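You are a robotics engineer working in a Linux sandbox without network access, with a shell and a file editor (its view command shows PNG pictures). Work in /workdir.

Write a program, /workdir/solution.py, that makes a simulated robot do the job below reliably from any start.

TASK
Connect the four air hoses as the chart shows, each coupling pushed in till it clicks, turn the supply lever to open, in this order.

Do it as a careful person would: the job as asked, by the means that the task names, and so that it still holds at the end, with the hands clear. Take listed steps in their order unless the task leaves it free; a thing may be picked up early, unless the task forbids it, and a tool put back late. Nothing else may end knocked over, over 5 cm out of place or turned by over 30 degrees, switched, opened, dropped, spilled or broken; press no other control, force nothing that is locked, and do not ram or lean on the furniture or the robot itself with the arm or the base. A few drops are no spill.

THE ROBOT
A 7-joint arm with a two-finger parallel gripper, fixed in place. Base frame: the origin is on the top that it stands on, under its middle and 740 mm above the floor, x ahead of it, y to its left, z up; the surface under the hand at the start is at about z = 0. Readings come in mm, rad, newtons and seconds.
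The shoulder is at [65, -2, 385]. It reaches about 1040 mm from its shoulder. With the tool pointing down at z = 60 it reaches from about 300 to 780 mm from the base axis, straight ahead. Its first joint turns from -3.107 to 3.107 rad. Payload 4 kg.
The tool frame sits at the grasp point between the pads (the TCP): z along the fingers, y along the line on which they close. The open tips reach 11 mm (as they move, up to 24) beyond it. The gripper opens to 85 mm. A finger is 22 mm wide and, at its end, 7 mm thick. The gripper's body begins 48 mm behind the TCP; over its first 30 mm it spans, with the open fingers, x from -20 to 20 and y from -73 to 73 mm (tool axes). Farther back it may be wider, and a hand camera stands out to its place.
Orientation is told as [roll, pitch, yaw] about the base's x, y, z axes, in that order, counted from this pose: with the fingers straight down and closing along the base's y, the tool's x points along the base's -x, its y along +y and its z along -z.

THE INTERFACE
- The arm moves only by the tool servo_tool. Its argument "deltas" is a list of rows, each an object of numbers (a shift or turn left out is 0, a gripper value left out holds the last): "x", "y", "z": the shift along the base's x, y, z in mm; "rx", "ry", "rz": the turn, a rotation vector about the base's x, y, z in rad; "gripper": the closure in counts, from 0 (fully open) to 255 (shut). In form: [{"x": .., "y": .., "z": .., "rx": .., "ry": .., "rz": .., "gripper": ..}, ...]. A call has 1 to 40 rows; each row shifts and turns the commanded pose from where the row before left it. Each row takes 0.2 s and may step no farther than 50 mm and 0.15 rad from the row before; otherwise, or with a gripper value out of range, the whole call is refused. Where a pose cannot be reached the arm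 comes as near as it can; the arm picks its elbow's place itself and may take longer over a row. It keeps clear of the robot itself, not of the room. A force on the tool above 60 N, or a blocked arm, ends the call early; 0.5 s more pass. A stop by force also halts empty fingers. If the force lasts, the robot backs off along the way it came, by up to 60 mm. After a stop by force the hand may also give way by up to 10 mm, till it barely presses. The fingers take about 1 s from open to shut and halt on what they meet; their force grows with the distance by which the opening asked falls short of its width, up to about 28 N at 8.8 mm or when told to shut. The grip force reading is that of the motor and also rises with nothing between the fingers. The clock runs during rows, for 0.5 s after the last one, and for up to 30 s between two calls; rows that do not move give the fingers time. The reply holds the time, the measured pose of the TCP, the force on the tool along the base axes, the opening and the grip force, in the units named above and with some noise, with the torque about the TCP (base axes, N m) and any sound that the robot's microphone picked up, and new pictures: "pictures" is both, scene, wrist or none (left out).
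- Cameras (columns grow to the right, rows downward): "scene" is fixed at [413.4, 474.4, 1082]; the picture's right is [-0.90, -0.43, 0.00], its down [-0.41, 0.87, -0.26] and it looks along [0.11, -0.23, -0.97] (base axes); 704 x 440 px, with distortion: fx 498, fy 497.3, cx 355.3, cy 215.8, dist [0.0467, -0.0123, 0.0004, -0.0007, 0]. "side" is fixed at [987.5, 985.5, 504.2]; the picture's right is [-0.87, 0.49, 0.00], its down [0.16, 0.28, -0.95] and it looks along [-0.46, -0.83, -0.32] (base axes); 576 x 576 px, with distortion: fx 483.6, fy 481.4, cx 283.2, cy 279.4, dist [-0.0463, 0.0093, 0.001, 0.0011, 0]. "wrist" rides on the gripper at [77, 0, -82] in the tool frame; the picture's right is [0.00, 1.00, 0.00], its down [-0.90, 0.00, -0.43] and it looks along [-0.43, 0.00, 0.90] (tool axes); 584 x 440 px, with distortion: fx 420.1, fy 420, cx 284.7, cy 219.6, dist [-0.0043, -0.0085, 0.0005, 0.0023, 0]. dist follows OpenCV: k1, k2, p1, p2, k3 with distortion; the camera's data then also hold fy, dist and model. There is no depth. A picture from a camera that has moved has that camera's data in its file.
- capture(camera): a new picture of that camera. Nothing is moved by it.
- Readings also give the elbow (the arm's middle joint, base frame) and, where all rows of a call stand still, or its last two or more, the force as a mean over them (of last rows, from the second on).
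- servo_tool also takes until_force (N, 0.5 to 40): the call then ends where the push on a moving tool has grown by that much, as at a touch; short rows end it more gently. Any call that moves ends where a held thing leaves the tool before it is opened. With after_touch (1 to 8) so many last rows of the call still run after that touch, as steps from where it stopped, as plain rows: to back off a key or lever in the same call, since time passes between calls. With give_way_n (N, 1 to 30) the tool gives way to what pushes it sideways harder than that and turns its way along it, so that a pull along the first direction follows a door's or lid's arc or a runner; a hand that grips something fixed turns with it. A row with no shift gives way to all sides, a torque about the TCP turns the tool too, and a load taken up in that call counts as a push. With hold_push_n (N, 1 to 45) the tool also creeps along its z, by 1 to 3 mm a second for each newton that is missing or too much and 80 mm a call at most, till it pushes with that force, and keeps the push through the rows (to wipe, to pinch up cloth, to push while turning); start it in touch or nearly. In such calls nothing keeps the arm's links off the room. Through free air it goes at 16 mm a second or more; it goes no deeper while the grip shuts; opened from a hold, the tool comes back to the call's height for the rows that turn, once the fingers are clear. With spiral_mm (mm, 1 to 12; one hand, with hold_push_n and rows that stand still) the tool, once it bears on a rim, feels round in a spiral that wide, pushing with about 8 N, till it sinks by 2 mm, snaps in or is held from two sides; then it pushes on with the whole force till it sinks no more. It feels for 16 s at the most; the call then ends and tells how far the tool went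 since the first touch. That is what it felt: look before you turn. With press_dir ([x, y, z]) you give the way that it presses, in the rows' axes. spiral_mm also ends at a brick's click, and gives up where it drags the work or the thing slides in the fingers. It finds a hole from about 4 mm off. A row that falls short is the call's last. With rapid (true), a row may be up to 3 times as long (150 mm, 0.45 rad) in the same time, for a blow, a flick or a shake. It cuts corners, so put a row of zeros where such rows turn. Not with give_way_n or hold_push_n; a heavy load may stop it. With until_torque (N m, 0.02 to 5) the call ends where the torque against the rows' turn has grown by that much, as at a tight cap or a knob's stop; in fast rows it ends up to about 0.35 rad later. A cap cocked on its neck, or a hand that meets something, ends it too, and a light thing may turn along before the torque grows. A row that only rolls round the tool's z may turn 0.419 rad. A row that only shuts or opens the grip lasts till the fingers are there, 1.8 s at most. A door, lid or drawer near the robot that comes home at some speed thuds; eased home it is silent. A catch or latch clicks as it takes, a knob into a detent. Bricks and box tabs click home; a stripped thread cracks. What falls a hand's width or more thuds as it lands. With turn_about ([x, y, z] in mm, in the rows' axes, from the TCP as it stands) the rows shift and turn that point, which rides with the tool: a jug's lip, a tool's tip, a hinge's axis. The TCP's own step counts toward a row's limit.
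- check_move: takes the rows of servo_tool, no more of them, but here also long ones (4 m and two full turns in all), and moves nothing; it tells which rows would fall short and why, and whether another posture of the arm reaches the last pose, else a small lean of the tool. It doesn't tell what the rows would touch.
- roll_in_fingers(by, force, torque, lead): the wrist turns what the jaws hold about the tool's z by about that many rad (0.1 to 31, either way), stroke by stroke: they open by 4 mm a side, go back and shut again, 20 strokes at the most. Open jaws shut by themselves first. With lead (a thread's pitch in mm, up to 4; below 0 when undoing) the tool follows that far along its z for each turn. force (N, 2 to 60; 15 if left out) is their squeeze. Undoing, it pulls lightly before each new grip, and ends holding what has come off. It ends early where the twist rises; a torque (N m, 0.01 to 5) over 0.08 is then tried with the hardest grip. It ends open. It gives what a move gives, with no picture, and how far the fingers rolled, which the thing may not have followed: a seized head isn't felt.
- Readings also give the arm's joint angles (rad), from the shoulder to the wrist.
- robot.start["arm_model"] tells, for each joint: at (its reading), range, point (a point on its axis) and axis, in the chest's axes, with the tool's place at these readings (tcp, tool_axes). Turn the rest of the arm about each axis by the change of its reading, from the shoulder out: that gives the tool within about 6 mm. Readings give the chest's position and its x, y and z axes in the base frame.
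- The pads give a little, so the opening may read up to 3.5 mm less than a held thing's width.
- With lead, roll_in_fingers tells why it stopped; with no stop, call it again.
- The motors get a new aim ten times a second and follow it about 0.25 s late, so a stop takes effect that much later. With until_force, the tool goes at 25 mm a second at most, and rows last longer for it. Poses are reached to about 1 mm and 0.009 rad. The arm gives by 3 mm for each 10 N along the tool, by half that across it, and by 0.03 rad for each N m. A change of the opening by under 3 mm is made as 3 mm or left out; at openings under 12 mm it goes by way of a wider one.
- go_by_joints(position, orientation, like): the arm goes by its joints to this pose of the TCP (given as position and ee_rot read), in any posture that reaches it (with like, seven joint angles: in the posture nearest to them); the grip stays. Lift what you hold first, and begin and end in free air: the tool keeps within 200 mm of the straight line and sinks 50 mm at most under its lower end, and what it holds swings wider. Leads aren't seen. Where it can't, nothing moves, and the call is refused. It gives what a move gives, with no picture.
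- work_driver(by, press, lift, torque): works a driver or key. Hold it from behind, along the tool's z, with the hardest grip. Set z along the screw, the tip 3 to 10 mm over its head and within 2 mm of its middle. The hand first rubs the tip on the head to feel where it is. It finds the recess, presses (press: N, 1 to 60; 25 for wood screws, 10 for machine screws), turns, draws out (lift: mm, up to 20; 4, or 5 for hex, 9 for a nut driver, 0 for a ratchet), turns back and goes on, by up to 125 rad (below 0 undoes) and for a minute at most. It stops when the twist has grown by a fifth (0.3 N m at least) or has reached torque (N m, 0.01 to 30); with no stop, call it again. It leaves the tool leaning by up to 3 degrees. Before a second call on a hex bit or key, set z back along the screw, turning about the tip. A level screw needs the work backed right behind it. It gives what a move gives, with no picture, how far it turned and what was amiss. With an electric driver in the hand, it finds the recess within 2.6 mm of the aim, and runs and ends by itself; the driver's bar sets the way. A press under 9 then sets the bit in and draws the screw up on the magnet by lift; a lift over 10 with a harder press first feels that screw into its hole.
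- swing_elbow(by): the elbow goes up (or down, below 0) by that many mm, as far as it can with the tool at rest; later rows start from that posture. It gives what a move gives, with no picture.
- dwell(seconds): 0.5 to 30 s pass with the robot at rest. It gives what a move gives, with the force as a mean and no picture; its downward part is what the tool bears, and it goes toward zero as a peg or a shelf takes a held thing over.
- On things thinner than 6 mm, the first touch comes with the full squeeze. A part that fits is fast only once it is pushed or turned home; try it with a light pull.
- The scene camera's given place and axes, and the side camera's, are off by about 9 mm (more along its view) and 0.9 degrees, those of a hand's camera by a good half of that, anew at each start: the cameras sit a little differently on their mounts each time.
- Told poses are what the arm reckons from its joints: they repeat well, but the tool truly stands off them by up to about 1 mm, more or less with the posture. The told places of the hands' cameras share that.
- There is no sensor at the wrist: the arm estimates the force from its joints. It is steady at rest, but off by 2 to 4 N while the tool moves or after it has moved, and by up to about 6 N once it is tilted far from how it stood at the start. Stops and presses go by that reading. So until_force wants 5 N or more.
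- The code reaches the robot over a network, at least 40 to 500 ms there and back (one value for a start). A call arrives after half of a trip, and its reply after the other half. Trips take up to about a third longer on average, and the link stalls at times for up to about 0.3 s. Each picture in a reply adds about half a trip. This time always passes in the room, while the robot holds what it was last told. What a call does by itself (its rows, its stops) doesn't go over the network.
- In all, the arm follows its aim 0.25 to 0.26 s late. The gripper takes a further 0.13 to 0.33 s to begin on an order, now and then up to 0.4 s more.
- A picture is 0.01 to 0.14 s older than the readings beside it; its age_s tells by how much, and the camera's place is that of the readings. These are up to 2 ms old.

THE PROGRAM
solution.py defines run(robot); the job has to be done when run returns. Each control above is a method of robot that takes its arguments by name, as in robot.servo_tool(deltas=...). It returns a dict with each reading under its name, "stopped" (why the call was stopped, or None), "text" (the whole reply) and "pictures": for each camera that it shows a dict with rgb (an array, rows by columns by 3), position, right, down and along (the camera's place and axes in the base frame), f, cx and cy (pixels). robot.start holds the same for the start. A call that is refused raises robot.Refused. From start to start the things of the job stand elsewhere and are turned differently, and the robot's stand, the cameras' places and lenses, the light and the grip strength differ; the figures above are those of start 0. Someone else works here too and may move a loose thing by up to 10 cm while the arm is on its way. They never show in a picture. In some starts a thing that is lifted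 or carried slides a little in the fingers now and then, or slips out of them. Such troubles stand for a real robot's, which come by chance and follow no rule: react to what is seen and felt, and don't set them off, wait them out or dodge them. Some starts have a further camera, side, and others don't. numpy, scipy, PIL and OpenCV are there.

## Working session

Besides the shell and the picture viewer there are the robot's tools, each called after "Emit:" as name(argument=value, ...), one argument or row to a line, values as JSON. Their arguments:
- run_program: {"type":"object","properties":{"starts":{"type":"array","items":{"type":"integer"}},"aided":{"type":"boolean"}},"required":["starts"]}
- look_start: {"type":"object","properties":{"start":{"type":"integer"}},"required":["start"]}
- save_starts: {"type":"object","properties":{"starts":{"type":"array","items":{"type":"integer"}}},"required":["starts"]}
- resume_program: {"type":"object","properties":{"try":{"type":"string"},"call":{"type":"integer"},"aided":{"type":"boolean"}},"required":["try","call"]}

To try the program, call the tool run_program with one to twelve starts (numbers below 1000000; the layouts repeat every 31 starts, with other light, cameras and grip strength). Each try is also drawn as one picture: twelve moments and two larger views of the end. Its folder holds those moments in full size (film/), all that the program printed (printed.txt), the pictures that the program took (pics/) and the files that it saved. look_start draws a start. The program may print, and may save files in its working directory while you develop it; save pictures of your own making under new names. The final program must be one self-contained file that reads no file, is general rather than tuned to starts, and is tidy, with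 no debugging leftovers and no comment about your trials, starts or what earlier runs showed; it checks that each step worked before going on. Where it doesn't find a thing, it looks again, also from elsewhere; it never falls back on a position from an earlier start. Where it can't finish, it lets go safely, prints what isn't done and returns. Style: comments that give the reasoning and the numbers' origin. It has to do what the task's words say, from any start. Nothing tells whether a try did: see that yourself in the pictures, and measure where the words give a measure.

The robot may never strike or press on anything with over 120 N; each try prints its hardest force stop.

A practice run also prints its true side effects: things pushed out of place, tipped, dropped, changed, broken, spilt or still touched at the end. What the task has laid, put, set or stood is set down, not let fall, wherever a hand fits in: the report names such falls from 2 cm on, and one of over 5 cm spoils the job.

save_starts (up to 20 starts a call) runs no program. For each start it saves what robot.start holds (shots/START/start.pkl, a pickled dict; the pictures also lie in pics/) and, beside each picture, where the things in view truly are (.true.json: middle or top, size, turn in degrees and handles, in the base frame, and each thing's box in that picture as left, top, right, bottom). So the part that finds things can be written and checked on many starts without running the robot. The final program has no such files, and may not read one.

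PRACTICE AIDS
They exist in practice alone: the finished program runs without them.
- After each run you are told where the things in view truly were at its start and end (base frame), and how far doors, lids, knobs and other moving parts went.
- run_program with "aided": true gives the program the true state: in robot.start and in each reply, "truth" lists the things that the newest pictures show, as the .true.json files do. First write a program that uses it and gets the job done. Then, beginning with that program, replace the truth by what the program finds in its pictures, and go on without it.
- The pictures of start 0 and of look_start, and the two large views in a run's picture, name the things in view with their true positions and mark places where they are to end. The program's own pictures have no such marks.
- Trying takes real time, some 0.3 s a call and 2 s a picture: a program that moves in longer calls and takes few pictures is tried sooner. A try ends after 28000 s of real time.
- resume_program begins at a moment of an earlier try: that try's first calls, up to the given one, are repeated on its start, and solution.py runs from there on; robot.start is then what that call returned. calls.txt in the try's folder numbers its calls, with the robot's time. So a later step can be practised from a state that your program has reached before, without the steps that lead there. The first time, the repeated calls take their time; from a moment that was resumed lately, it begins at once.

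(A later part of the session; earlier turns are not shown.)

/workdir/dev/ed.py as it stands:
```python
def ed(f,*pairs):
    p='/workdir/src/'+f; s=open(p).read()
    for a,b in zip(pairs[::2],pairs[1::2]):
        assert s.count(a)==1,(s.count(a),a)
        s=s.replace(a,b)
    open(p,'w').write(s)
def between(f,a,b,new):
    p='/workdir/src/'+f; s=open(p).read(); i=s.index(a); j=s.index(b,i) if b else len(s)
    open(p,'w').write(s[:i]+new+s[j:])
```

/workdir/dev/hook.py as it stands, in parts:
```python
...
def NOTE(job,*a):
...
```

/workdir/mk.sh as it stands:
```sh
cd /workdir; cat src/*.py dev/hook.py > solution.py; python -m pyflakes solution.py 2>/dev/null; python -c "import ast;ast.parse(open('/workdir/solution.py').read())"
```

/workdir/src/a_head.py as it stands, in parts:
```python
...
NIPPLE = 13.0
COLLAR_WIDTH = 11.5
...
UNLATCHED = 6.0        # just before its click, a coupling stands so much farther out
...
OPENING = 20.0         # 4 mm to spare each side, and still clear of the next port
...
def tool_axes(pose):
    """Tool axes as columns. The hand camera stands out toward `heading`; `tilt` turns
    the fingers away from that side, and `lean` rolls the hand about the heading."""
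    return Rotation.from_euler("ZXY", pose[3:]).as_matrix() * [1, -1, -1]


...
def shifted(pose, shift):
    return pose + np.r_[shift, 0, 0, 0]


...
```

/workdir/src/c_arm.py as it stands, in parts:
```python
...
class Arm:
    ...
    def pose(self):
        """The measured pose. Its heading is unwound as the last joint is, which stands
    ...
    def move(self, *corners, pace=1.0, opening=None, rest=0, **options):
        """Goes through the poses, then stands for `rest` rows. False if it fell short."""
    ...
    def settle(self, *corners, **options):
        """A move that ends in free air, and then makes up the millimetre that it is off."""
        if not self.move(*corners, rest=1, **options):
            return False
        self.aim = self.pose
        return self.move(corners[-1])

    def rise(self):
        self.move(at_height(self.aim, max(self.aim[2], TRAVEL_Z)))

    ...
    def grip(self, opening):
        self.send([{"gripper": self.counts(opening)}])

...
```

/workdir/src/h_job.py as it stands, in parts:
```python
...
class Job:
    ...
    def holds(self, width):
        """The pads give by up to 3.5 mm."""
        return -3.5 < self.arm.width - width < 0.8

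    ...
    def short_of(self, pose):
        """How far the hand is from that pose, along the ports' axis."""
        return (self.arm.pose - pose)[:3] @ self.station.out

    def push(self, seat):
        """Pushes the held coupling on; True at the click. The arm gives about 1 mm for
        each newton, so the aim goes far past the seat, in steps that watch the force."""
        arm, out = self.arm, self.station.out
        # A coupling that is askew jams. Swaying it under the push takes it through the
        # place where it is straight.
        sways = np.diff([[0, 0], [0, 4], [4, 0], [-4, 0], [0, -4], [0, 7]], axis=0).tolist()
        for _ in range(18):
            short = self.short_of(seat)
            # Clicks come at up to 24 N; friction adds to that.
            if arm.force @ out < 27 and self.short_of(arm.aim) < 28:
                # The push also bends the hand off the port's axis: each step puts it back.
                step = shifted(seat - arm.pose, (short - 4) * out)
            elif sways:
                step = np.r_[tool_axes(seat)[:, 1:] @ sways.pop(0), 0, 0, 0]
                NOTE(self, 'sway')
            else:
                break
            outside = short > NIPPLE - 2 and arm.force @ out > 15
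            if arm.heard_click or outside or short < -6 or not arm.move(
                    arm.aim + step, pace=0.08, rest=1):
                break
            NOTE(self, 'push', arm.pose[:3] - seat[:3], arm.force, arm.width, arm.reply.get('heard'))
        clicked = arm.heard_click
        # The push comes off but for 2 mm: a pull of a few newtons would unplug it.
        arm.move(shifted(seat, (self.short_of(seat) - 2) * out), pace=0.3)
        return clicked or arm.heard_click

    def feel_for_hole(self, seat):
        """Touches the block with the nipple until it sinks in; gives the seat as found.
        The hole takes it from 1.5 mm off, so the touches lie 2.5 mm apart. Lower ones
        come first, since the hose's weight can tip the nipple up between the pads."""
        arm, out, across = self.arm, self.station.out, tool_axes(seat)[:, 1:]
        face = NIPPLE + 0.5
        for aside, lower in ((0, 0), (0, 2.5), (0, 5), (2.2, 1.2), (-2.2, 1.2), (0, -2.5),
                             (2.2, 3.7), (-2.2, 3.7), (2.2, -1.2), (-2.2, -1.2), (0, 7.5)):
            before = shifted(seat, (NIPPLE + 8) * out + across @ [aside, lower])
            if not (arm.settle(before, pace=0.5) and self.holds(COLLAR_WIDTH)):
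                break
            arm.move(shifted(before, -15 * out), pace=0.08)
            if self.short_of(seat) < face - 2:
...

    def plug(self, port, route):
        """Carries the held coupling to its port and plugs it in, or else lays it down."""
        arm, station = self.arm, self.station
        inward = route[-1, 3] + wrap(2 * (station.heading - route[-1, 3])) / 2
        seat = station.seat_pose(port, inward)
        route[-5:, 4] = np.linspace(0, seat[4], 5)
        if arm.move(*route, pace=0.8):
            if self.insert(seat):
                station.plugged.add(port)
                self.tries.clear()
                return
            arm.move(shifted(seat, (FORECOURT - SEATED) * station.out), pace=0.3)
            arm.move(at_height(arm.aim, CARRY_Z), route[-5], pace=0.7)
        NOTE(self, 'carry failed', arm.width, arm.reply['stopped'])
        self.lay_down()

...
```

```bash
cd /workdir && cat src/g_plan.py; cat dev/hook.py dev/ed.py dev/sm.py dev/pu.py
```

```text
# ---------------------------------------------------------------- choosing a move

# grasp: pose on the table; nipple: its heading, or None for a grasp on the bare hose;
# route: poses to carry it through; port: where the coupling goes, or None to lay it down.
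Move = namedtuple("Move", "cost colour grasp nipple route port")


def dragged(end, slack, way):
    """Where a hose's other end lies at each step of the way. It is heavy for so soft a
    hose, so it stays put until the hose is taut and then follows."""
    ends = []
    for point in way:
        gap = end - point
        end = point + gap * np.minimum(1, slack / (length(gap)[..., None] + 1e-9))
        ends.append(end)
    return np.array(ends)


def footprint(line):
    """Points all over a hose and its couplings."""
    couplings = around(line[[0, -1]], heading_of(line[[0, -1]] - line[[2, -3]]),
                       (0, 9, 18, 27, 36), (-4, 4))
    return np.vstack([line, (line[1:] + line[:-1]) / 2, *couplings])


class Planner:
    """Finds the best next move for one hose. Costs are in mm of room given up.

    Two rules keep the hoses from tangling. A hose carries along what lies on it, so
    the top one goes first. And a finished loop would pin what lies under it, so loose
    hoses are laid aside from its ground before it is made."""

    def __init__(self, station, hoses, colour, wanted, setbacks, tries):
        """`setbacks`: where grasps came to nothing. `tries`: where this hose was to be
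        taken since the last plug went in."""
        self.station, self.colour, self.hose = station, colour, hoses[colour]
        self.wanted = wanted
        self.setbacks, self.tries = np.reshape(setbacks, (-1, 3)), np.reshape(tries, (-1, 3))
        ports = np.flatnonzero(wanted == colour).tolist()
        self.open_ports = [port for port in ports if port not in station.plugged]
        self.anchors = [station.before(port, FORECOURT) for port in ports
                        if port in station.plugged]
        spots = station.place(list(itertools.product(range(-600, 400, 40), range(90, 460, 40), [0])))
        self.spots = spots[station.room(spots) >= 0]

        plugs = np.bincount(wanted[list(station.plugged)], minlength=4)
        self.unfinished = set(np.flatnonzero(plugs < 2))
        prints = {other: footprint(hose.line) for other, hose in hoses.items()}
        urgent = {other for other in self.unfinished & set(hoses)
                  if plugs[other] or self.intrusion(prints[other], self.unfinished - {other}).max() > 0}
        others = set(hoses) - {colour}
        self.others, self.urgent = (KDTree(np.vstack([SHOULDER, *(prints[other] for other in some)]))
                                    for some in (others, others & urgent))
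        self.hindered = any(plugs[other] for other in self.hose.under) or any(
            self.intrusion(prints[other], {colour}).max() > 0 for other in others if not plugs[other])
        self.in_the_way = any(colour == other or colour in hoses[other].under for other in urgent)

    def intrusion(self, points, colours):
        """How deep points lie in the ground of those hoses' loops."""
        left, outward, _ = np.moveaxis(self.station.own(points), -1, 0)
        depths = [np.full_like(left, -np.inf)]
        for colour in colours:
            high, low = self.station.own(self.station.ports[self.wanted == colour])[:, 0]
            depths.append(np.min([LOOP_DEPTH - outward, left - low + 15, high + 15 - left], axis=0))
        return np.max(depths, axis=0)

    def trespass(self, points):
        """Cost of leaving a hose that has to wait there, with 40 mm to spare."""
        return self.hindered * 3 * np.maximum(self.intrusion(points, range(4)) + 40, 0)

    def gap(self, points):
        """From points to the next other hose."""
        return self.others.query(points)[0]

    def crowding(self, points):
        """Cost of leaving a coupling there: nil with 60 mm to spare for its grasp. Other
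        hoses count less, as they leave gaps and may be gone by then."""
        return np.clip(60 - self.station.room(points), 0, 200) + np.clip(60 - self.gap(points), 0, 45)

    def windup(self, ends, anchor, port, bend=0):
        """Cost of a free end that lies turned so far from the side of its port that the
        last joint couldn't bring it round in one grasp. That begins 75 degrees off
        square to the arm; 25 are kept in hand, and the `bend` that the end may keep."""
        side = np.sign((anchor - self.station.ports[port]) @ self.station.left)
        off = side * wrap(heading_of(ends - SHOULDER) + 90 * DEG - heading_of(ends - anchor))
        return 200 * np.maximum(off + max(-side * bend, 0) - 50 * DEG, 0)

    def finger_room(self, point, heading):
        """From the ground that the fingers come down on and sweep to the next hose."""
        ground = around(point, heading, (-11, 0, 11), np.linspace(-1, 1, 5) * (OPENING / 2 + 7))
        return self.gap(ground).min() - HOSE_WIDTH / 2

    def failures_near(self, point, radius):
        return np.sum(length(self.setbacks - point) < radius)

    def grasps(self, point, heading):
        """The grasps there, camera ahead or behind, that are in reach and hit nothing."""
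        poses = [np.r_[point[:2], GRASP_Z, heading + side, 0, 0] for side in (np.pi, 0)]
        return [pose for pose in poses
                if out_of_reach(pose) < 0.01 and self.station.clearance(pose) > 4]

    def pinches(self, line):
        """Where the bare hose can be taken: index in the line, heading, grasps and cost."""
        for i in range(3, len(line) - 3):
            heading = heading_of(line[i + 2] - line[i - 2])
            if grasps := self.grasps(line[i], heading):
                cramped = np.clip(5 - self.finger_room(line[i], heading), 0, 6)
                failures = self.failures_near(line[i], 15) + self.failures_near(line[i], 60)
                yield i, heading, grasps, 50 * cramped + 100 * failures

    def way_out(self, point):
        return point + max(0, FORECOURT - self.station.outward(point)) * self.station.out

    def cheapest(self, costs, grasps, ways, turns, heights=CARRY_Z, nipple=None, port=None):
        """The move along the cheapest way whose turns the last joint can follow."""
        if port is None:   # a place that did no good isn't tried again at once
            costs = costs + 60 * (cdist(ways[-1], self.tries) < 80).sum(1)
        for i in np.argsort(costs)[:np.isfinite(costs).sum()]:
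            outward = heading_of(ways[:, i] - SHOULDER)
            options = []
            for grasp in grasps:
                first = outward[0] + wrap(grasp[3] - outward[0])
                options.append((np.abs(first + turns[:, i] - outward).max(), first))
            strain, first = min(options)
            if strain < WRIST_TURN:
                route = np.c_[ways[:, i], first + turns[:, i], np.zeros((len(ways), 2))]
                route[:, 2] = heights
                return [Move(costs[i], self.colour, np.r_[grasps[0][:3], first, 0, 0],
                             nipple, route, port)]
        return []

    def plug_moves(self, collar, nipple):
        """Takes a coupling to a port, straight or by way of a spot that leaves the other
        end in a good place. The hand turns with the hose, which so gets no twist."""
        point = collar - BEHIND_COLLAR * level(nipple)
        grasps = self.grasps(point, nipple)
        if not grasps or self.finger_room(point, nipple) < 3 or self.failures_near(point, 15):
            return
        start = self.way_out(point)
        ends = self.hose.line[[0, -1]]
        other = self.anchors[0] if self.anchors else ends[length(ends - collar).argmax()]
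        # The bend behind the held coupling takes up about 15 mm.
        slack = HOSE_LENGTH - BEHIND_COLLAR - (FORECOURT - SEATED if self.anchors else 15)
        slack = max(slack, length(start - other))
        for port in self.open_ports:
            goal = self.station.before(port, FORECOURT)
            stops = np.vstack([(start + goal) / 2, self.spots])
            ways = np.r_[np.linspace(start, stops, 7), np.linspace(stops, goal, 7)[1:]]
            tails = dragged(other, slack, ways)
            spans = length(ways - tails)
            bearings = np.unwrap(heading_of(ways - tails), axis=0)
            first = wrap(nipple - bearings[0])
            last = wrap(self.station.heading + np.pi - bearings[-1])
            bends = np.r_[np.linspace(first, 0, 7), np.linspace(0, last, 7)[1:]]
            # Ends that come close together throw the hose into a coil.
            costs = (0.04 * length(np.diff(ways, axis=0)).sum(0)
                     + 0.5 * np.maximum(np.minimum(spans[[0, -1]].min(0), 250) - spans.min(0), 0))
            if self.anchors:
                bends = np.linspace(first, last, len(ways))
                costs[length(tails[-1] - other) > 1] = np.inf
            else:
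                # A dragged coupling ploughs up the hoses that it meets.
                ploughs = self.gap(np.linspace(tails[:-1], tails[1:], 4)).min((0, 1)) < 10
                costs += (self.crowding(tails[-1]) + 0.04 * length(tails[-1] - other)
                          + 0.4 * np.maximum(280 - spans[-1], 0) + 40 * ploughs
                          + 0.3 * self.windup(tails[-1], goal, sum(self.open_ports) - port))
            turns = bearings + bends - bearings[0] - bends[0]
            yield from self.cheapest(costs, grasps, ways, turns, nipple=nipple, port=port)

    def lift_moves(self):
        """Lifts the hose by its middle, clear of the others, and lays it in a free place.
        It hangs as an arch 215 mm high, which would kink if it were stood on its tips.
        So it is tipped over sideways, and comes to lie as a V 260 wide and 135 deep."""
        line = self.hose.line
        headings = np.tile(np.arange(18) * 20 * DEG, len(self.spots))
        spots, ahead = np.repeat(self.spots, 18, axis=0), level(headings - 90 * DEG)
        legs = np.linspace(-1, 1, 21)[:, None, None]
        bodies = spots + 130 * legs * level(headings) - 135 * np.abs(legs) ** 1.6 * ahead
        arc = np.linspace(0, 80 * DEG, 7)
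        landings = spots - 180 * (1 - np.sin(arc))[:, None, None] * ahead
        costs = (self.crowding(bodies[[0, -1]]).sum(0) + self.trespass(bodies).max(0)
                 + np.maximum(60 - self.gap(bodies), 0).mean(0)
                 + 3 * np.maximum(50 - self.urgent.query(bodies)[0].min(0), 0)
                 + 0.02 * (700 - length(spots - self.station.origin)))   # fill from the far end
        costs[self.station.room(np.r_[bodies, landings]).min(0) < -20] = np.inf
        for i, heading, grasps, cost in self.pinches(line):
            # How far this may be from the middle, with what doesn't show of the hose.
            doubt = 8 * abs(i - (len(line) - 1) / 2) + abs(HOSE_LENGTH - 8 * (len(line) - 1)) / 2
            if doubt < 55:
                ways = np.r_[np.linspace(self.way_out(line[i]), landings[0], 7), landings]
                turns = np.outer(np.minimum(np.arange(14) / 6, 1),
                                 wrap(2 * (headings - heading)) / 2)
                heights = np.r_[[255 + doubt] * 7, GRASP_Z + (215 + doubt) * np.cos(arc)]
                yield from self.cheapest(costs + cost + 0.5 * doubt, grasps, ways, turns, heights)

    def drag_moves(self, line):
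        """Pinches the hose and drags it, so that the line's last end comes to lie free."""
        for i, heading, grasps, cost in self.pinches(line):
            if self.anchors:
                other = self.anchors[0] - (FORECOURT - SEATED) * self.station.out
                slack = length(line[0] - other) + 8 * i - 35   # spare, not to tug at the plug
                rest = max(HOSE_LENGTH - 35 - slack, 24)
            else:
                other, slack, rest = line[0], 8 * i, 8 * (len(line) - 1 - i)
            if slack < 90:
                continue
            ways = np.linspace(self.way_out(line[i]), self.spots, 7)
            tails = dragged(other, np.inf if self.anchors else slack, ways)
            spans = length(ways - tails)
            bearings = np.unwrap(heading_of(ways - tails), axis=0)
            turns = bearings - bearings[0] - np.linspace(0, wrap(heading - bearings[0]), len(ways))
            # An end of up to 150 mm rides along with the hand; from 230 mm on it trails.
            stiff = np.clip((230 - rest) / 80, 0, 1)
            ends = np.array([self.spots + rest * level(bearings[-1]), dragged(line[-1], rest, ways)[-1]])
            outcomes = 2 * self.crowding(ends)
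            costs = (cost + 0.15 * rest + 0.04 * length(self.spots - line[i])
                     + 0.4 * np.maximum(slack - spans[-1], 0)
                     + 0.3 * np.maximum(np.minimum(spans[0], spans[-1]) - spans.min(0), 0))
            if self.anchors:
                bend = wrap(heading_of(line[-1] - line[-3]) - heading_of(line[-1] - other))
                outcomes += self.windup(ends, other, self.open_ports[0], bend)
                costs[spans[-1] > slack] = np.inf
            else:   # lifting is better, where it can be done
                outcomes += self.trespass(ends) / 2
                costs += 150 + 0.2 * self.crowding(tails[-1]) + self.trespass(tails[-1]) / 2
            costs[length(self.spots - line[i]) < 40] = np.inf
            yield from self.cheapest(costs + [stiff, 1 - stiff] @ outcomes, grasps, ways, turns)

    def best(self):
        """The hose's best move, its cost now telling how soon it is due; else None."""
        moves = []
        if self.anchors or not self.hindered or len(self.tries) > 2:
            moves = [move for end in self.hose.couplings for move in self.plug_moves(*end)]
        if not moves:
            lines = [self.hose.line, self.hose.line[::-1]]
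            if self.anchors:
                lines = [min(lines, key=lambda line: length(line[0] - self.anchors[0]))]
            else:
                moves.extend(self.lift_moves())
            moves.extend(move for line in lines for move in self.drag_moves(line))
        if not moves:
            return None
        move = min(moves, key=lambda move: move.cost)
        # A hose that is begun is finished first; then comes one that can be begun, then
        # one that has to make way. One that two tries haven't helped lets others go first.
        rank = 0 if self.anchors else 1 if not self.hindered else 2 if self.in_the_way else 4
        rank += 3 * bool(self.hose.under) + max(len(self.tries) - 1, 0)
        return move._replace(cost=move.cost + 300 * rank)

# ======== development hook ========
import pickle as _pk, time as _tm, traceback as _tb
class _Rec:
    def __init__(s,r): s._r=r; s.start=r.start; s.Refused=r.Refused; s.log=[]; s.n=0; s.last=r.start
    def __getattr__(s,name):
        f=getattr(s._r,name)
        def g(**k):
            r=f(**k); s.n+=1
            e={a:b for a,b in r.items() if a!='pictures'}
            e['pictures']={c:{a:(b if a!='rgb' else cv2.imencode('.png',np.asarray(b))[1]) for a,b in p.items()} for c,p in (r.get('pictures') or {}).items()}
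            import sys
            fr=sys._getframe(1); st=[]
            while fr and len(st)<6: st.append(fr.f_code.co_name); fr=fr.f_back
            s.log.append(dict(n=s.n,name=name,args=k,rep=e,stack=st))
            if 'position' in r: s.last=r
            return r
        return g
_run=run
def run(robot):
    global _R
    _R=_Rec(robot); t=_tm.time(); c=_tm.process_time()
    try: _run(_R)
    except Exception: print(_tb.format_exc())
    finally: _pk.dump(_R.log,open('log.pkl','wb'))
    print('real',round(_tm.time()-t),'cpu',round(_tm.process_time()-c))
np.set_printoptions(precision=1,suppress=True,linewidth=200)
_NOTES=[]
def NOTE(job,*a):
    if not isinstance(a[0],str):
        T,hs,moves,mv=a
        im=np.ascontiguousarray(np.clip(T.rgb*150,0,255).astype(np.uint8)[...,::-1]); C=[(255,255,0),(255,0,255),(0,255,0),(255,255,255)]
        px=lambda p:tuple(np.round((p[:2]-T.corner[:2])).astype(int).tolist())
        for r in SPAN: cv2.circle(im,px(SHOULDER),int(r),(90,90,90),1)
        for k,h in hs.items():
            for p in h.line: cv2.circle(im,px(p),1,C[k],-1)
            for c,q in h.couplings: cv2.line(im,px(c),px(c+40*level(q)),C[k],1); cv2.circle(im,px(c),10,C[k],1)
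        if mv:
            cv2.circle(im,px(mv.grasp),18,(0,128,255),2)
            for p in mv.route: cv2.line(im,px(p),px(p[:3]+14*level(p[3])),(0,128,255),1); cv2.circle(im,px(p),3,(0,128,255),-1)
            if mv.route[0][2]>200: [cv2.line(im,px(p),px(p[:3]+k*130*level(p[3])-135*unit((p-mv.route[7])[:3]*[1,1,0])),(0,128,255),1) for k in(-1,1)]
        cv2.putText(im,str(_R.n),(300,500),0,1,(0,0,0),2)
        cv2.imwrite(f'plan{_R.n:03d}.png',im)
        a=('PLAN',[(COLOURS[m.colour][:3],m.port,int(m.cost)) for m in moves if m],'->',mv and (COLOURS[mv.colour],mv.port))
    if a[0]=='miss':
        r=_R.capture(camera='wrist'); p=job.arm.pose
        a=(*a,[tool_axes(p).T@(np.array(t['centre'])-p[:3]) for t in r.get('truth',[]) if 'coupling' in t['name'] and length(np.array(t['centre'])-p[:3])<40])
    with open('notes.txt','a') as f: print(_R.n,job.arm.reply['time_s'],*[round(float(x),2) if isinstance(x,(float,np.floating)) else x for x in a],file=f)
def ed(f,*pairs):
    p='/workdir/src/'+f; s=open(p).read()
    for a,b in zip(pairs[::2],pairs[1::2]):
        assert s.count(a)==1,(s.count(a),a)
        s=s.replace(a,b)
    open(p,'w').write(s)
def between(f,a,b,new):
    p='/workdir/src/'+f; s=open(p).read(); i=s.index(a); j=s.index(b,i) if b else len(s)
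    open(p,'w').write(s[:i]+new+s[j:])
from t6 import *
import re
# summary of each run of a batch
for d in sorted(glob.glob(f'/workdir/runs/{sys.argv[1]}_start*'),key=lambda d:int(d.split('start')[1])):
    s=d.split('start')[1]; out=[]
    if not os.path.exists(d+'/log.pkl'): print(s,'no log'); continue
    log=load(os.path.basename(d)); ev=[]
    for l in (open(d+'/notes.txt') if os.path.exists(d+'/notes.txt') else []):
        if not l.split()[0].isdigit(): continue
        n=int(l.split()[0])
        if 'PLAN' in l:
            m=re.search(r"-> \('(\w+)', (\w+)\)",l)
            ev.append((n,f"{n}:"+({'blue':'B','red':'R','yellow':'Y','black':'K'}[m[1]]+m[2].replace('None','~') if m else 'none')))
        elif 'take failed' in l: ev.append((n,'!take'))
        elif 'carry failed' in l: ev.append((n,'!carry'))
        elif 'unconfirmed' in l: ev.append((n,'!conf'))
        elif 'miss' in l: ev.append((n,'!miss'))
        elif 'sway' in l: ev.append((n,'!sway'))
        elif 'jam' in l: ev.append((n,'!jam'))
        elif 'check' in l and ('None' in l or float(l.split()[-1])>29): ev.append((n,'!chk'+'='.join(l.split()[-2:])))
    for e in log:
        r=e['rep']
        if r.get('heard') and r['heard']!='snap': ev.append((e['n'],f"<{r['heard']}@{e['n']}>"))
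        if r.get('stopped') and 'lay_down' not in e['stack']: ev.append((e['n'],f"<{r['stopped'].split(':',1)[-1][1:22]}@{e['n']}>"))
        elif 'out of reach' in r['text'] and e['name']!='swing_elbow': ev.append((e['n'],f"<reach@{e['n']}>"))
    print(s,'|',' '.join(x for _,x in sorted(ev,key=lambda x:x[0])))
import sys,re,glob
for d in sorted(glob.glob(f'/workdir/runs/{sys.argv[1]}_start'+(sys.argv[2] if len(sys.argv)>2 else '*'))):
    print(d[-8:]); cur=[]; plan=''
    for l in open(d+'/notes.txt').read().splitlines()+['0 0 x']:
        if ' push ' in l:
            a,b=[list(map(float,x.split())) for x in re.findall(r'\[([^\]]*)\]',l)[:2]]
            cur.append((l.split()[0],a,b,l.split()[-2:]))
        else:
            if cur: print(' ',cur[0][0],plan,' '.join(f'{a[1]:.1f}/{b[1]:.0f}' for _,a,b,_ in cur),'xz',cur[-1][1][0],cur[-1][1][2],*cur[-1][3]); cur=[]
            if 'PLAN' in l: plan=l.split('->')[1]
```

```bash
cd /workdir/dev && python pu.py 023; python pu.py 022 | head -120
```

```text
_start11
  79  ('black', 4) 6.5/6 5.8/11 4.9/15 -0.1/12 xz 0.4 -0.1 11.5 snap
  149  ('yellow', 7) 5.7/9 4.7/15 -0.3/13 xz 0.5 0.0 11.5 snap
  178  ('yellow', 5) 6.8/8 5.7/10 4.8/16 -0.0/13 xz 0.2 -0.4 11.5 snap
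  211  ('black', 0) 8.9/8 6.5/9 5.6/11 4.7/13 4.2/18 -0.6/19 xz 0.3 -0.6 11.5 snap
  245  ('blue', 2) 7.3/6 6.6/10 5.9/14 5.1/19 0.4/17 xz 0.3 -0.5 11.5 snap
  284  ('blue', 1) 8.5/6 5.4/8 4.8/11 4.2/14 3.4/17 -1.5/16 xz 0.1 -0.7 11.5 snap
  319  ('red', 3) 6.9/4 6.1/9 5.3/14 4.5/19 -0.3/17 xz 0.2 0.1 11.5 snap
  352  ('red', 6) 5.8/8 4.9/12 3.4/18 -0.6/17 xz 0.5 -0.4 11.5 snap
_start14
  144  ('black', 4) 7.2/9 6.2/14 5.6/17 0.2/15 xz -0.0 -0.6 11.3 snap
  218  ('black', 0) 8.0/8 7.6/11 6.6/15 6.1/18 0.9/15 xz 0.1 -0.0 11.7 snap
  248  ('yellow', 7) 6.4/11 5.3/18 0.4/14 xz 0.4 -0.3 11.7 snap
  279  ('yellow', 5) 6.4/8 5.5/12 4.5/17 -0.4/15 xz 0.1 -0.1 11.7 snap
  317  ('blue', 2) 7.5/6 6.6/11 6.0/14 5.2/18 0.2/18 xz 0.2 0.6 11.7 snap
  351  ('blue', 1) 9.7/7 6.9/9 6.3/12 5.6/15 4.4/19 0.0/19 xz 0.1 -0.4 11.7 snap
  415  ('red', 6) 6.6/10 5.3/16 0.7/14 xz 0.7 -0.2 11.7 snap
  459  ('red', 3) 6.8/7 5.6/11 5.1/14 4.3/18 -1.4/18 xz 0.3 0.2 11.7 snap
_start16
  127  ('yellow', 7) 6.1/11 5.0/18 0.1/13 xz 0.1 -0.4 11.6 snap
  156  ('yellow', 5) 6.7/9 5.2/15 0.8/13 xz 0.4 -0.1 11.6 snap
  189  ('black', 4) 6.0/10 4.8/15 -0.3/14 xz 0.3 0.2 11.6 snap
  226  ('black', 0) 8.8/9 6.4/10 5.5/12 4.8/16 -0.2/14 xz -0.0 -0.3 11.6 snap
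  264  ('blue', 2) 6.6/7 5.5/12 4.1/15 -0.1/15 xz 0.2 0.7 11.6 snap
  294  ('blue', 1) 6.8/8 6.2/10 5.1/14 4.3/18 -0.5/16 xz 0.1 0.1 11.6 snap
  328  ('red', 6) 6.0/10 4.6/16 -0.1/15 xz 0.0 0.1 11.6 snap
  359  ('red', 3) 6.9/8 5.6/14 4.7/18 0.0/17 xz 0.1 -0.0 11.6 snap
_start18
  83  ('yellow', 5) 7.3/8 4.4/9 3.3/14 2.5/19 -1.5/18 xz -0.8 -0.8 11.1 snap
  168  ('yellow', 7) 5.9/9 4.7/13 3.0/16 -0.3/20 xz -0.4 -0.4 11.5 snap
  226  ('red', 6) 6.9/13 5.6/19 1.1/17 xz 0.3 -0.2 11.5 snap
  259  ('red', 3) 7.4/8 4.8/10 3.7/14 2.8/18 -1.4/19 xz -0.3 -0.3 11.5 snap
  295  ('blue', 1) 8.5/7 5.3/10 4.6/13 3.9/15 3.2/18 -1.2/18 xz -0.1 -0.5 11.5 snap
  332  ('blue', 2) 7.3/7 6.7/11 5.8/15 4.9/19 0.5/20 xz 0.1 -0.3 11.5 snap
  365  ('black', 4) 6.1/8 5.1/13 4.3/18 3.8/23 -1.9/20 xz -0.3 -0.2 11.1 snap
  396  ('black', 0) 7.7/6 4.9/7 3.9/9 3.3/13 2.6/16 -2.3/16 xz -0.4 0.1 11.5 snap
3_start2
  135  ('black', 0) 7.9/8 5.2/8 4.4/11 3.8/14 2.8/18 -1.6/17 xz -0.2 0.3 11.7 snap
  201  ('black', 4) 6.7/6 5.3/11 4.4/16 -0.7/13 xz -0.1 0.7 11.7 snap
  235  ('red', 6) 5.9/9 4.9/14 -0.2/13 xz -0.1 -0.1 11.7 snap
  267  ('red', 3) 5.8/6 5.1/9 4.2/14 -1.0/13 xz -0.0 -0.3 11.7 snap
  301  ('blue', 2) 6.6/8 5.6/12 4.7/16 -0.3/15 xz -0.2 -0.2 11.7 snap
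  339  ('blue', 1) 7.0/7 6.2/10 5.7/14 4.7/18 -0.9/16 xz -0.2 0.1 11.7 snap
  374  ('yellow', 7) 5.7/10 4.2/15 -0.7/13 xz 0.2 -0.2 11.7 snap
  405  ('yellow', 5) 4.9/7 4.2/12 3.0/17 -1.7/16 xz -0.1 0.1 11.7 snap
_start20
  99  ('blue', 2) 7.8/5 6.9/9 6.0/12 5.5/16 0.4/16 xz 0.5 0.2 11.5 snap
  160  ('blue', 1) 9.1/6 6.2/6 5.7/10 5.2/14 4.4/17 2.4/19 -1.4/20 xz 0.7 -0.3 11.3 snap
  199  ('black', 0) 7.6/6 4.5/7 3.9/9 3.1/12 2.7/15 -1.5/15 xz 0.6 0.1 11.3 snap
  267  ('black', 4) 7.2/5 6.3/10 5.3/14 0.5/14 xz 0.6 -0.4 11.5 snap
  298  ('yellow', 5) 7.7/9 7.2/13 6.2/17 0.8/16 xz 0.4 -0.5 11.3 snap
  329  ('yellow', 7) 6.0/8 4.5/14 -0.0/12 xz 0.7 -0.3 11.5 snap
  356  ('red', 6) 5.4/6 4.6/11 3.6/16 -0.9/15 xz 0.6 0.0 11.5 snap
  387  ('red', 3) 7.4/6 6.5/10 5.6/13 4.8/18 0.1/16 xz 0.6 -0.1 11.5 snap
_start27
  118  ('black', 0) 8.3/5 5.0/6 4.3/9 3.6/12 3.0/15 -1.7/16 xz -0.3 -0.2 11.5 snap
  155  ('black', 4) 7.6/9 6.7/12 5.8/16 0.8/14 xz -0.4 -0.4 11.5 snap
  185  ('yellow', 7) 5.6/6 4.6/12 3.5/16 -1.0/15 xz 0.1 0.1 11.5 snap
  224  ('yellow', 5) 6.5/7 5.3/11 4.6/16 -0.2/15 xz -0.4 0.2 11.5 snap
  254  ('red', 6) 6.3/8 5.6/11 4.7/16 -1.1/14 xz -0.4 0.1 11.5 snap
  286  ('red', 3) 8.1/6 5.1/9 4.4/14 3.8/16 -1.4/14 xz -0.6 -0.3 11.5 snap
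  325  ('blue', 2) 8.4/8 5.3/8 4.7/12 3.7/16 -1.1/14 xz -0.3 -0.2 11.5 snap
  368  ('blue', 1) 9.4/7 6.6/7 5.7/11 4.8/14 4.0/18 -0.7/17 xz 0.0 0.1 11.5 snap
3_start4
  139  ('black', 0) 9.0/8 6.3/10 5.4/13 4.8/16 3.9/18 -1.0/18 xz 0.2 -0.1 11.5 snap
  177  ('black', 4) 6.2/8 5.1/12 4.3/17 -0.4/16 xz 0.8 0.5 11.5 snap
  207  ('yellow', 5) 6.6/8 5.6/12 4.5/17 -0.1/16 xz 0.4 -0.3 11.5 snap
  242  ('yellow', 7) 5.6/7 4.2/14 3.1/18 -1.1/18 xz 0.5 -0.4 11.5 snap
  279  ('blue', 2) 7.4/9 6.0/13 5.4/17 4.7/20 0.0/20 xz 0.6 0.5 11.5 snap
  317  ('blue', 1) 8.1/9 4.9/11 4.3/14 3.3/18 2.8/21 -1.7/20 xz 0.5 -0.5 11.5 snap
  362  ('red', 6) 5.9/8 4.1/14 3.5/19 -0.9/20 xz 0.4 -0.2 11.5 snap
  394  ('red', 3) 7.6/9 6.5/14 5.5/18 0.7/17 xz 0.2 -0.5 11.5 snap
3_start5
  126  ('black', 4) 5.9/5 5.2/9 4.2/14 -0.4/13 xz 0.4 0.2 11.5 snap
  166  ('black', 0) 9.6/6 7.0/7 6.1/9 5.6/12 5.0/16 -0.1/15 xz 0.0 -0.3 11.3 snap
  210  ('yellow', 5) 6.6/6 5.2/10 4.3/14 -0.9/13 xz 0.2 0.3 11.3 snap
  262  ('yellow', 7) 5.9/5 5.0/10 3.9/15 -0.7/14 xz 0.8 -0.1 11.5 snap
  294  ('red', 6) 5.4/6 4.3/10 3.4/15 -1.0/13 xz 0.3 -0.5 11.5 snap
  327  ('red', 3) 7.1/6 6.2/11 5.3/15 4.6/19 -0.1/17 xz 0.3 0.1 11.5 snap
  363  ('blue', 2) 6.5/6 5.6/10 4.9/13 3.9/17 -0.9/16 xz 0.2 -0.7 11.5 snap
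  406  ('blue', 1) 8.3/7 5.6/8 5.1/11 4.1/13 3.4/16 -1.5/16 xz 0.2 0.2 11.5 snap
3_start6
  124  ('yellow', 7) 4.9/7 3.6/12 2.6/18 -1.6/18 xz 0.4 -0.4 11.5 snap
  158  ('yellow', 5) 6.1/10 5.1/15 3.9/19 -0.4/19 xz 0.5 0.1 11.5 snap
  189  ('red', 6) 4.8/7 3.8/12 2.2/17 -1.8/17 xz 0.3 0.1 11.5 snap
  230  ('red', 3) 7.6/10 6.4/14 5.5/18 0.6/17 xz 0.5 0.5 11.5 snap
  263  ('black', 4) 6.9/9 5.8/14 5.2/18 0.2/16 xz 0.4 -0.4 11.2 snap
  296  ('black', 0) 8.0/10 5.5/10 4.9/13 3.9/16 3.6/19 -1.1/20 xz 0.6 -0.1 11.5 snap
  330  ('blue', 1) 8.4/10 5.5/10 5.1/13 4.3/17 -0.7/17 xz 0.6 -0.0 11.5 snap
  365  ('blue', 2) 7.6/8 4.6/9 3.9/14 3.1/18 -1.6/16 xz 0.6 -0.3 11.5 snap
3_start7
  153  ('black', 4) 5.5/8 4.9/12 4.0/18 -0.7/16 xz -0.1 0.3 11.5 snap
  187  ('black', 0) 8.4/6 5.5/7 4.8/10 4.2/13 3.3/16 -1.9/15 xz 0.2 0.0 11.5 snap
  220  ('red', 6) 6.4/10 5.0/16 0.5/15 xz 0.5 0.0 11.5 snap
  256  ('red', 3) 6.4/7 5.0/11 4.2/15 -0.7/14 xz -0.2 -0.5 11.5 snap
  297  ('yellow', 7) 5.5/7 3.8/13 2.6/18 -1.6/19 xz 0.4 0.3 11.5 snap
  336  ('yellow', 5) 6.1/7 5.0/12 3.8/17 -0.7/16 xz 0.3 0.3 11.5 snap
  369  ('blue', 2) 6.3/6 5.4/10 4.7/14 3.8/18 -0.9/17 xz 0.2 -0.4 11.5 snap
  399  ('blue', 1) 8.9/8 5.9/9 5.1/12 4.5/16 -0.9/15 xz 0.2 -0.5 11.5 snap
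3_start8
  107  ('black', 0) 8.7/8 5.8/9 5.2/12 4.7/16 3.9/17 -0.6/19 xz 0.1 0.5 11.5 snap
  146  ('black', 4) 6.6/8 5.7/12 4.6/16 0.2/16 xz 0.1 0.0 11.5 snap
  181  ('red', 6) 6.0/7 4.7/11 4.2/16 -0.5/16 xz 0.4 -0.1 11.5 snap
  216  ('red', 3) 7.6/8 4.5/9 3.8/12 2.7/17 -1.4/17 xz 0.0 0.5 11.5 snap
  255  ('yellow', 7) 10.1/17 10.0/24 9.6/30 xz 1.1 -0.2 11.5 None
  258  ('yellow', 7) 8.7/30 xz 0.9 -3.0 11.5 None
  259  ('yellow', 7) 9.3/31 xz 2.5 -1.1 11.5 None
  260  ('yellow', 7) 9.1/26 8.9/35 xz 0.2 0.6 11.5 None
  262  ('yellow', 7) 9.2/36 xz 1.3 3.2 11.5 None
  263  ('yellow', 7) -8.4/6 xz -2.8 -7.5 11.5 None
  294  ('blue', 2) 7.5/8 4.5/10 3.8/13 2.8/16 -1.7/16 xz 0.1 -0.1 11.5 snap
  335  ('blue', 1) 8.3/8 5.3/10 4.7/12 3.9/16 3.4/18 -1.2/19 xz 0.1 0.2 11.2 snap
  372  ('yellow', 5) 7.5/9 4.6/11 3.3/15 2.7/20 -1.2/20 xz 0.5 0.4 11.2 snap
  436  ('yellow', 7) 5.5/6 4.5/11 3.6/16 2.7/20 -1.3/21 xz 0.3 -0.1 11.5 snap
_start16
_start27
```

```bash
cd /workdir/dev && cat > /tmp/e1.py <<'EOF'
import sys; sys.path.insert(0,'/workdir/dev')
from ed import *
between('h_job.py','    def push(self, seat):','    def plug(self, port, route):','''    def push(self, seat):
        """Pushes the held coupling on; True at the click. The arm gives about 1 mm for
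        each newton, so the aim goes far past the seat, in steps that watch the force."""
        arm, out = self.arm, self.station.out
        # A coupling that is askew jams. Swaying it under the push takes it through the
        # place where it is straight.
        sways = np.diff([[0, 0], [0, 4], [4, 0], [-4, 0], [0, -4]], axis=0).tolist()
        for _ in range(18):
            short, force = self.short_of(seat), arm.force @ out
            on_face = short > UNLATCHED + 2.5 and force > 15
            lost = short < -6
            if arm.heard_click or on_face or lost:
                break
            if force < 27 and self.short_of(arm.aim) < 28:   # clicks come at up to 24 N
                # The push also bends the hand off the port's axis: each step puts it back.
                step = shifted(seat - arm.pose, (short - 4) * out)
            elif sways:
                step = np.r_[tool_axes(seat)[:, 1:] @ sways.pop(0), 0, 0, 0]
                NOTE(self, 'sway')
            else:
                break
            if not arm.move(arm.aim + step, pace=0.08, rest=1):
                break
            NOTE(self, 'push', arm.pose[:3] - seat[:3], arm.force, arm.width, arm.reply.get('heard'))
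        clicked = arm.heard_click
        # The push comes off but for 2 mm: a pull of a few newtons would unplug it.
        arm.move(shifted(seat, (self.short_of(seat) - 2) * out), pace=0.3)
        return clicked or arm.heard_click

    def push_home(self, seat):
        """Pushes a coupling whose nipple is in the hole; True at the click."""
        if self.push(seat):
            return True
        if not -3 < self.short_of(seat) < UNLATCHED + 1:
            return False
        NOTE(self, 'jam')
        # It is askew in the fingers, but deep enough to stay while they take it anew.
        self.arm.grip(OPENING)
        self.arm.settle(shifted(seat, (UNLATCHED + 1) * self.station.out), pace=0.2)
        self.arm.grip(0)
        return self.holds(COLLAR_WIDTH) and self.push(seat)

    def insert(self, seat):
        """Touches the block with the nipple until it sinks in, and pushes; True at the
        click. The hole takes it from 1.5 mm off, so the touches lie 2.5 mm apart. They
        lie rather low, since the hose's weight tips the nipple up between the pads."""
        arm, out, across = self.arm, self.station.out, tool_axes(seat)[:, 1:]
        face = NIPPLE + 0.5
        for aside, lower in ((0, 1), (0, 3.5), (0, -1.5), (2.2, 2.2), (-2.2, 2.2), (0, 6),
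                             (2.2, -0.2), (-2.2, -0.2), (2.2, 4.7), (-2.2, 4.7), (0, 8.5)):
            before = shifted(seat, (NIPPLE + 8) * out + across @ [aside, lower])
            if not (arm.settle(before, pace=0.5) and self.holds(COLLAR_WIDTH)):
                break
            arm.move(shifted(before, -15 * out), pace=0.08)
            face = max(face, self.short_of(seat))
            # The hole levels the coupling, so the hand goes most of the way up again.
            if (self.short_of(seat) < face - 2
                    and self.push_home(shifted(seat, across @ [aside, lower / 3]))):
                return True
            NOTE(self, 'miss', self.short_of(seat))
            arm.move(before, pace=0.3)
        return False

''')
ed('h_job.py','''            if self.insert(seat):
                station.plugged.add(port)
''','''            if self.insert(seat):
                arm.grip(OPENING)
                arm.move(shifted(arm.aim, 3 * station.out - 30 * tool_axes(seat)[:, 2]))
                arm.rise()
                station.plugged.add(port)
''')
EOF
python /tmp/e1.py && sh /workdir/mk.sh
```

```text
(no output)
```

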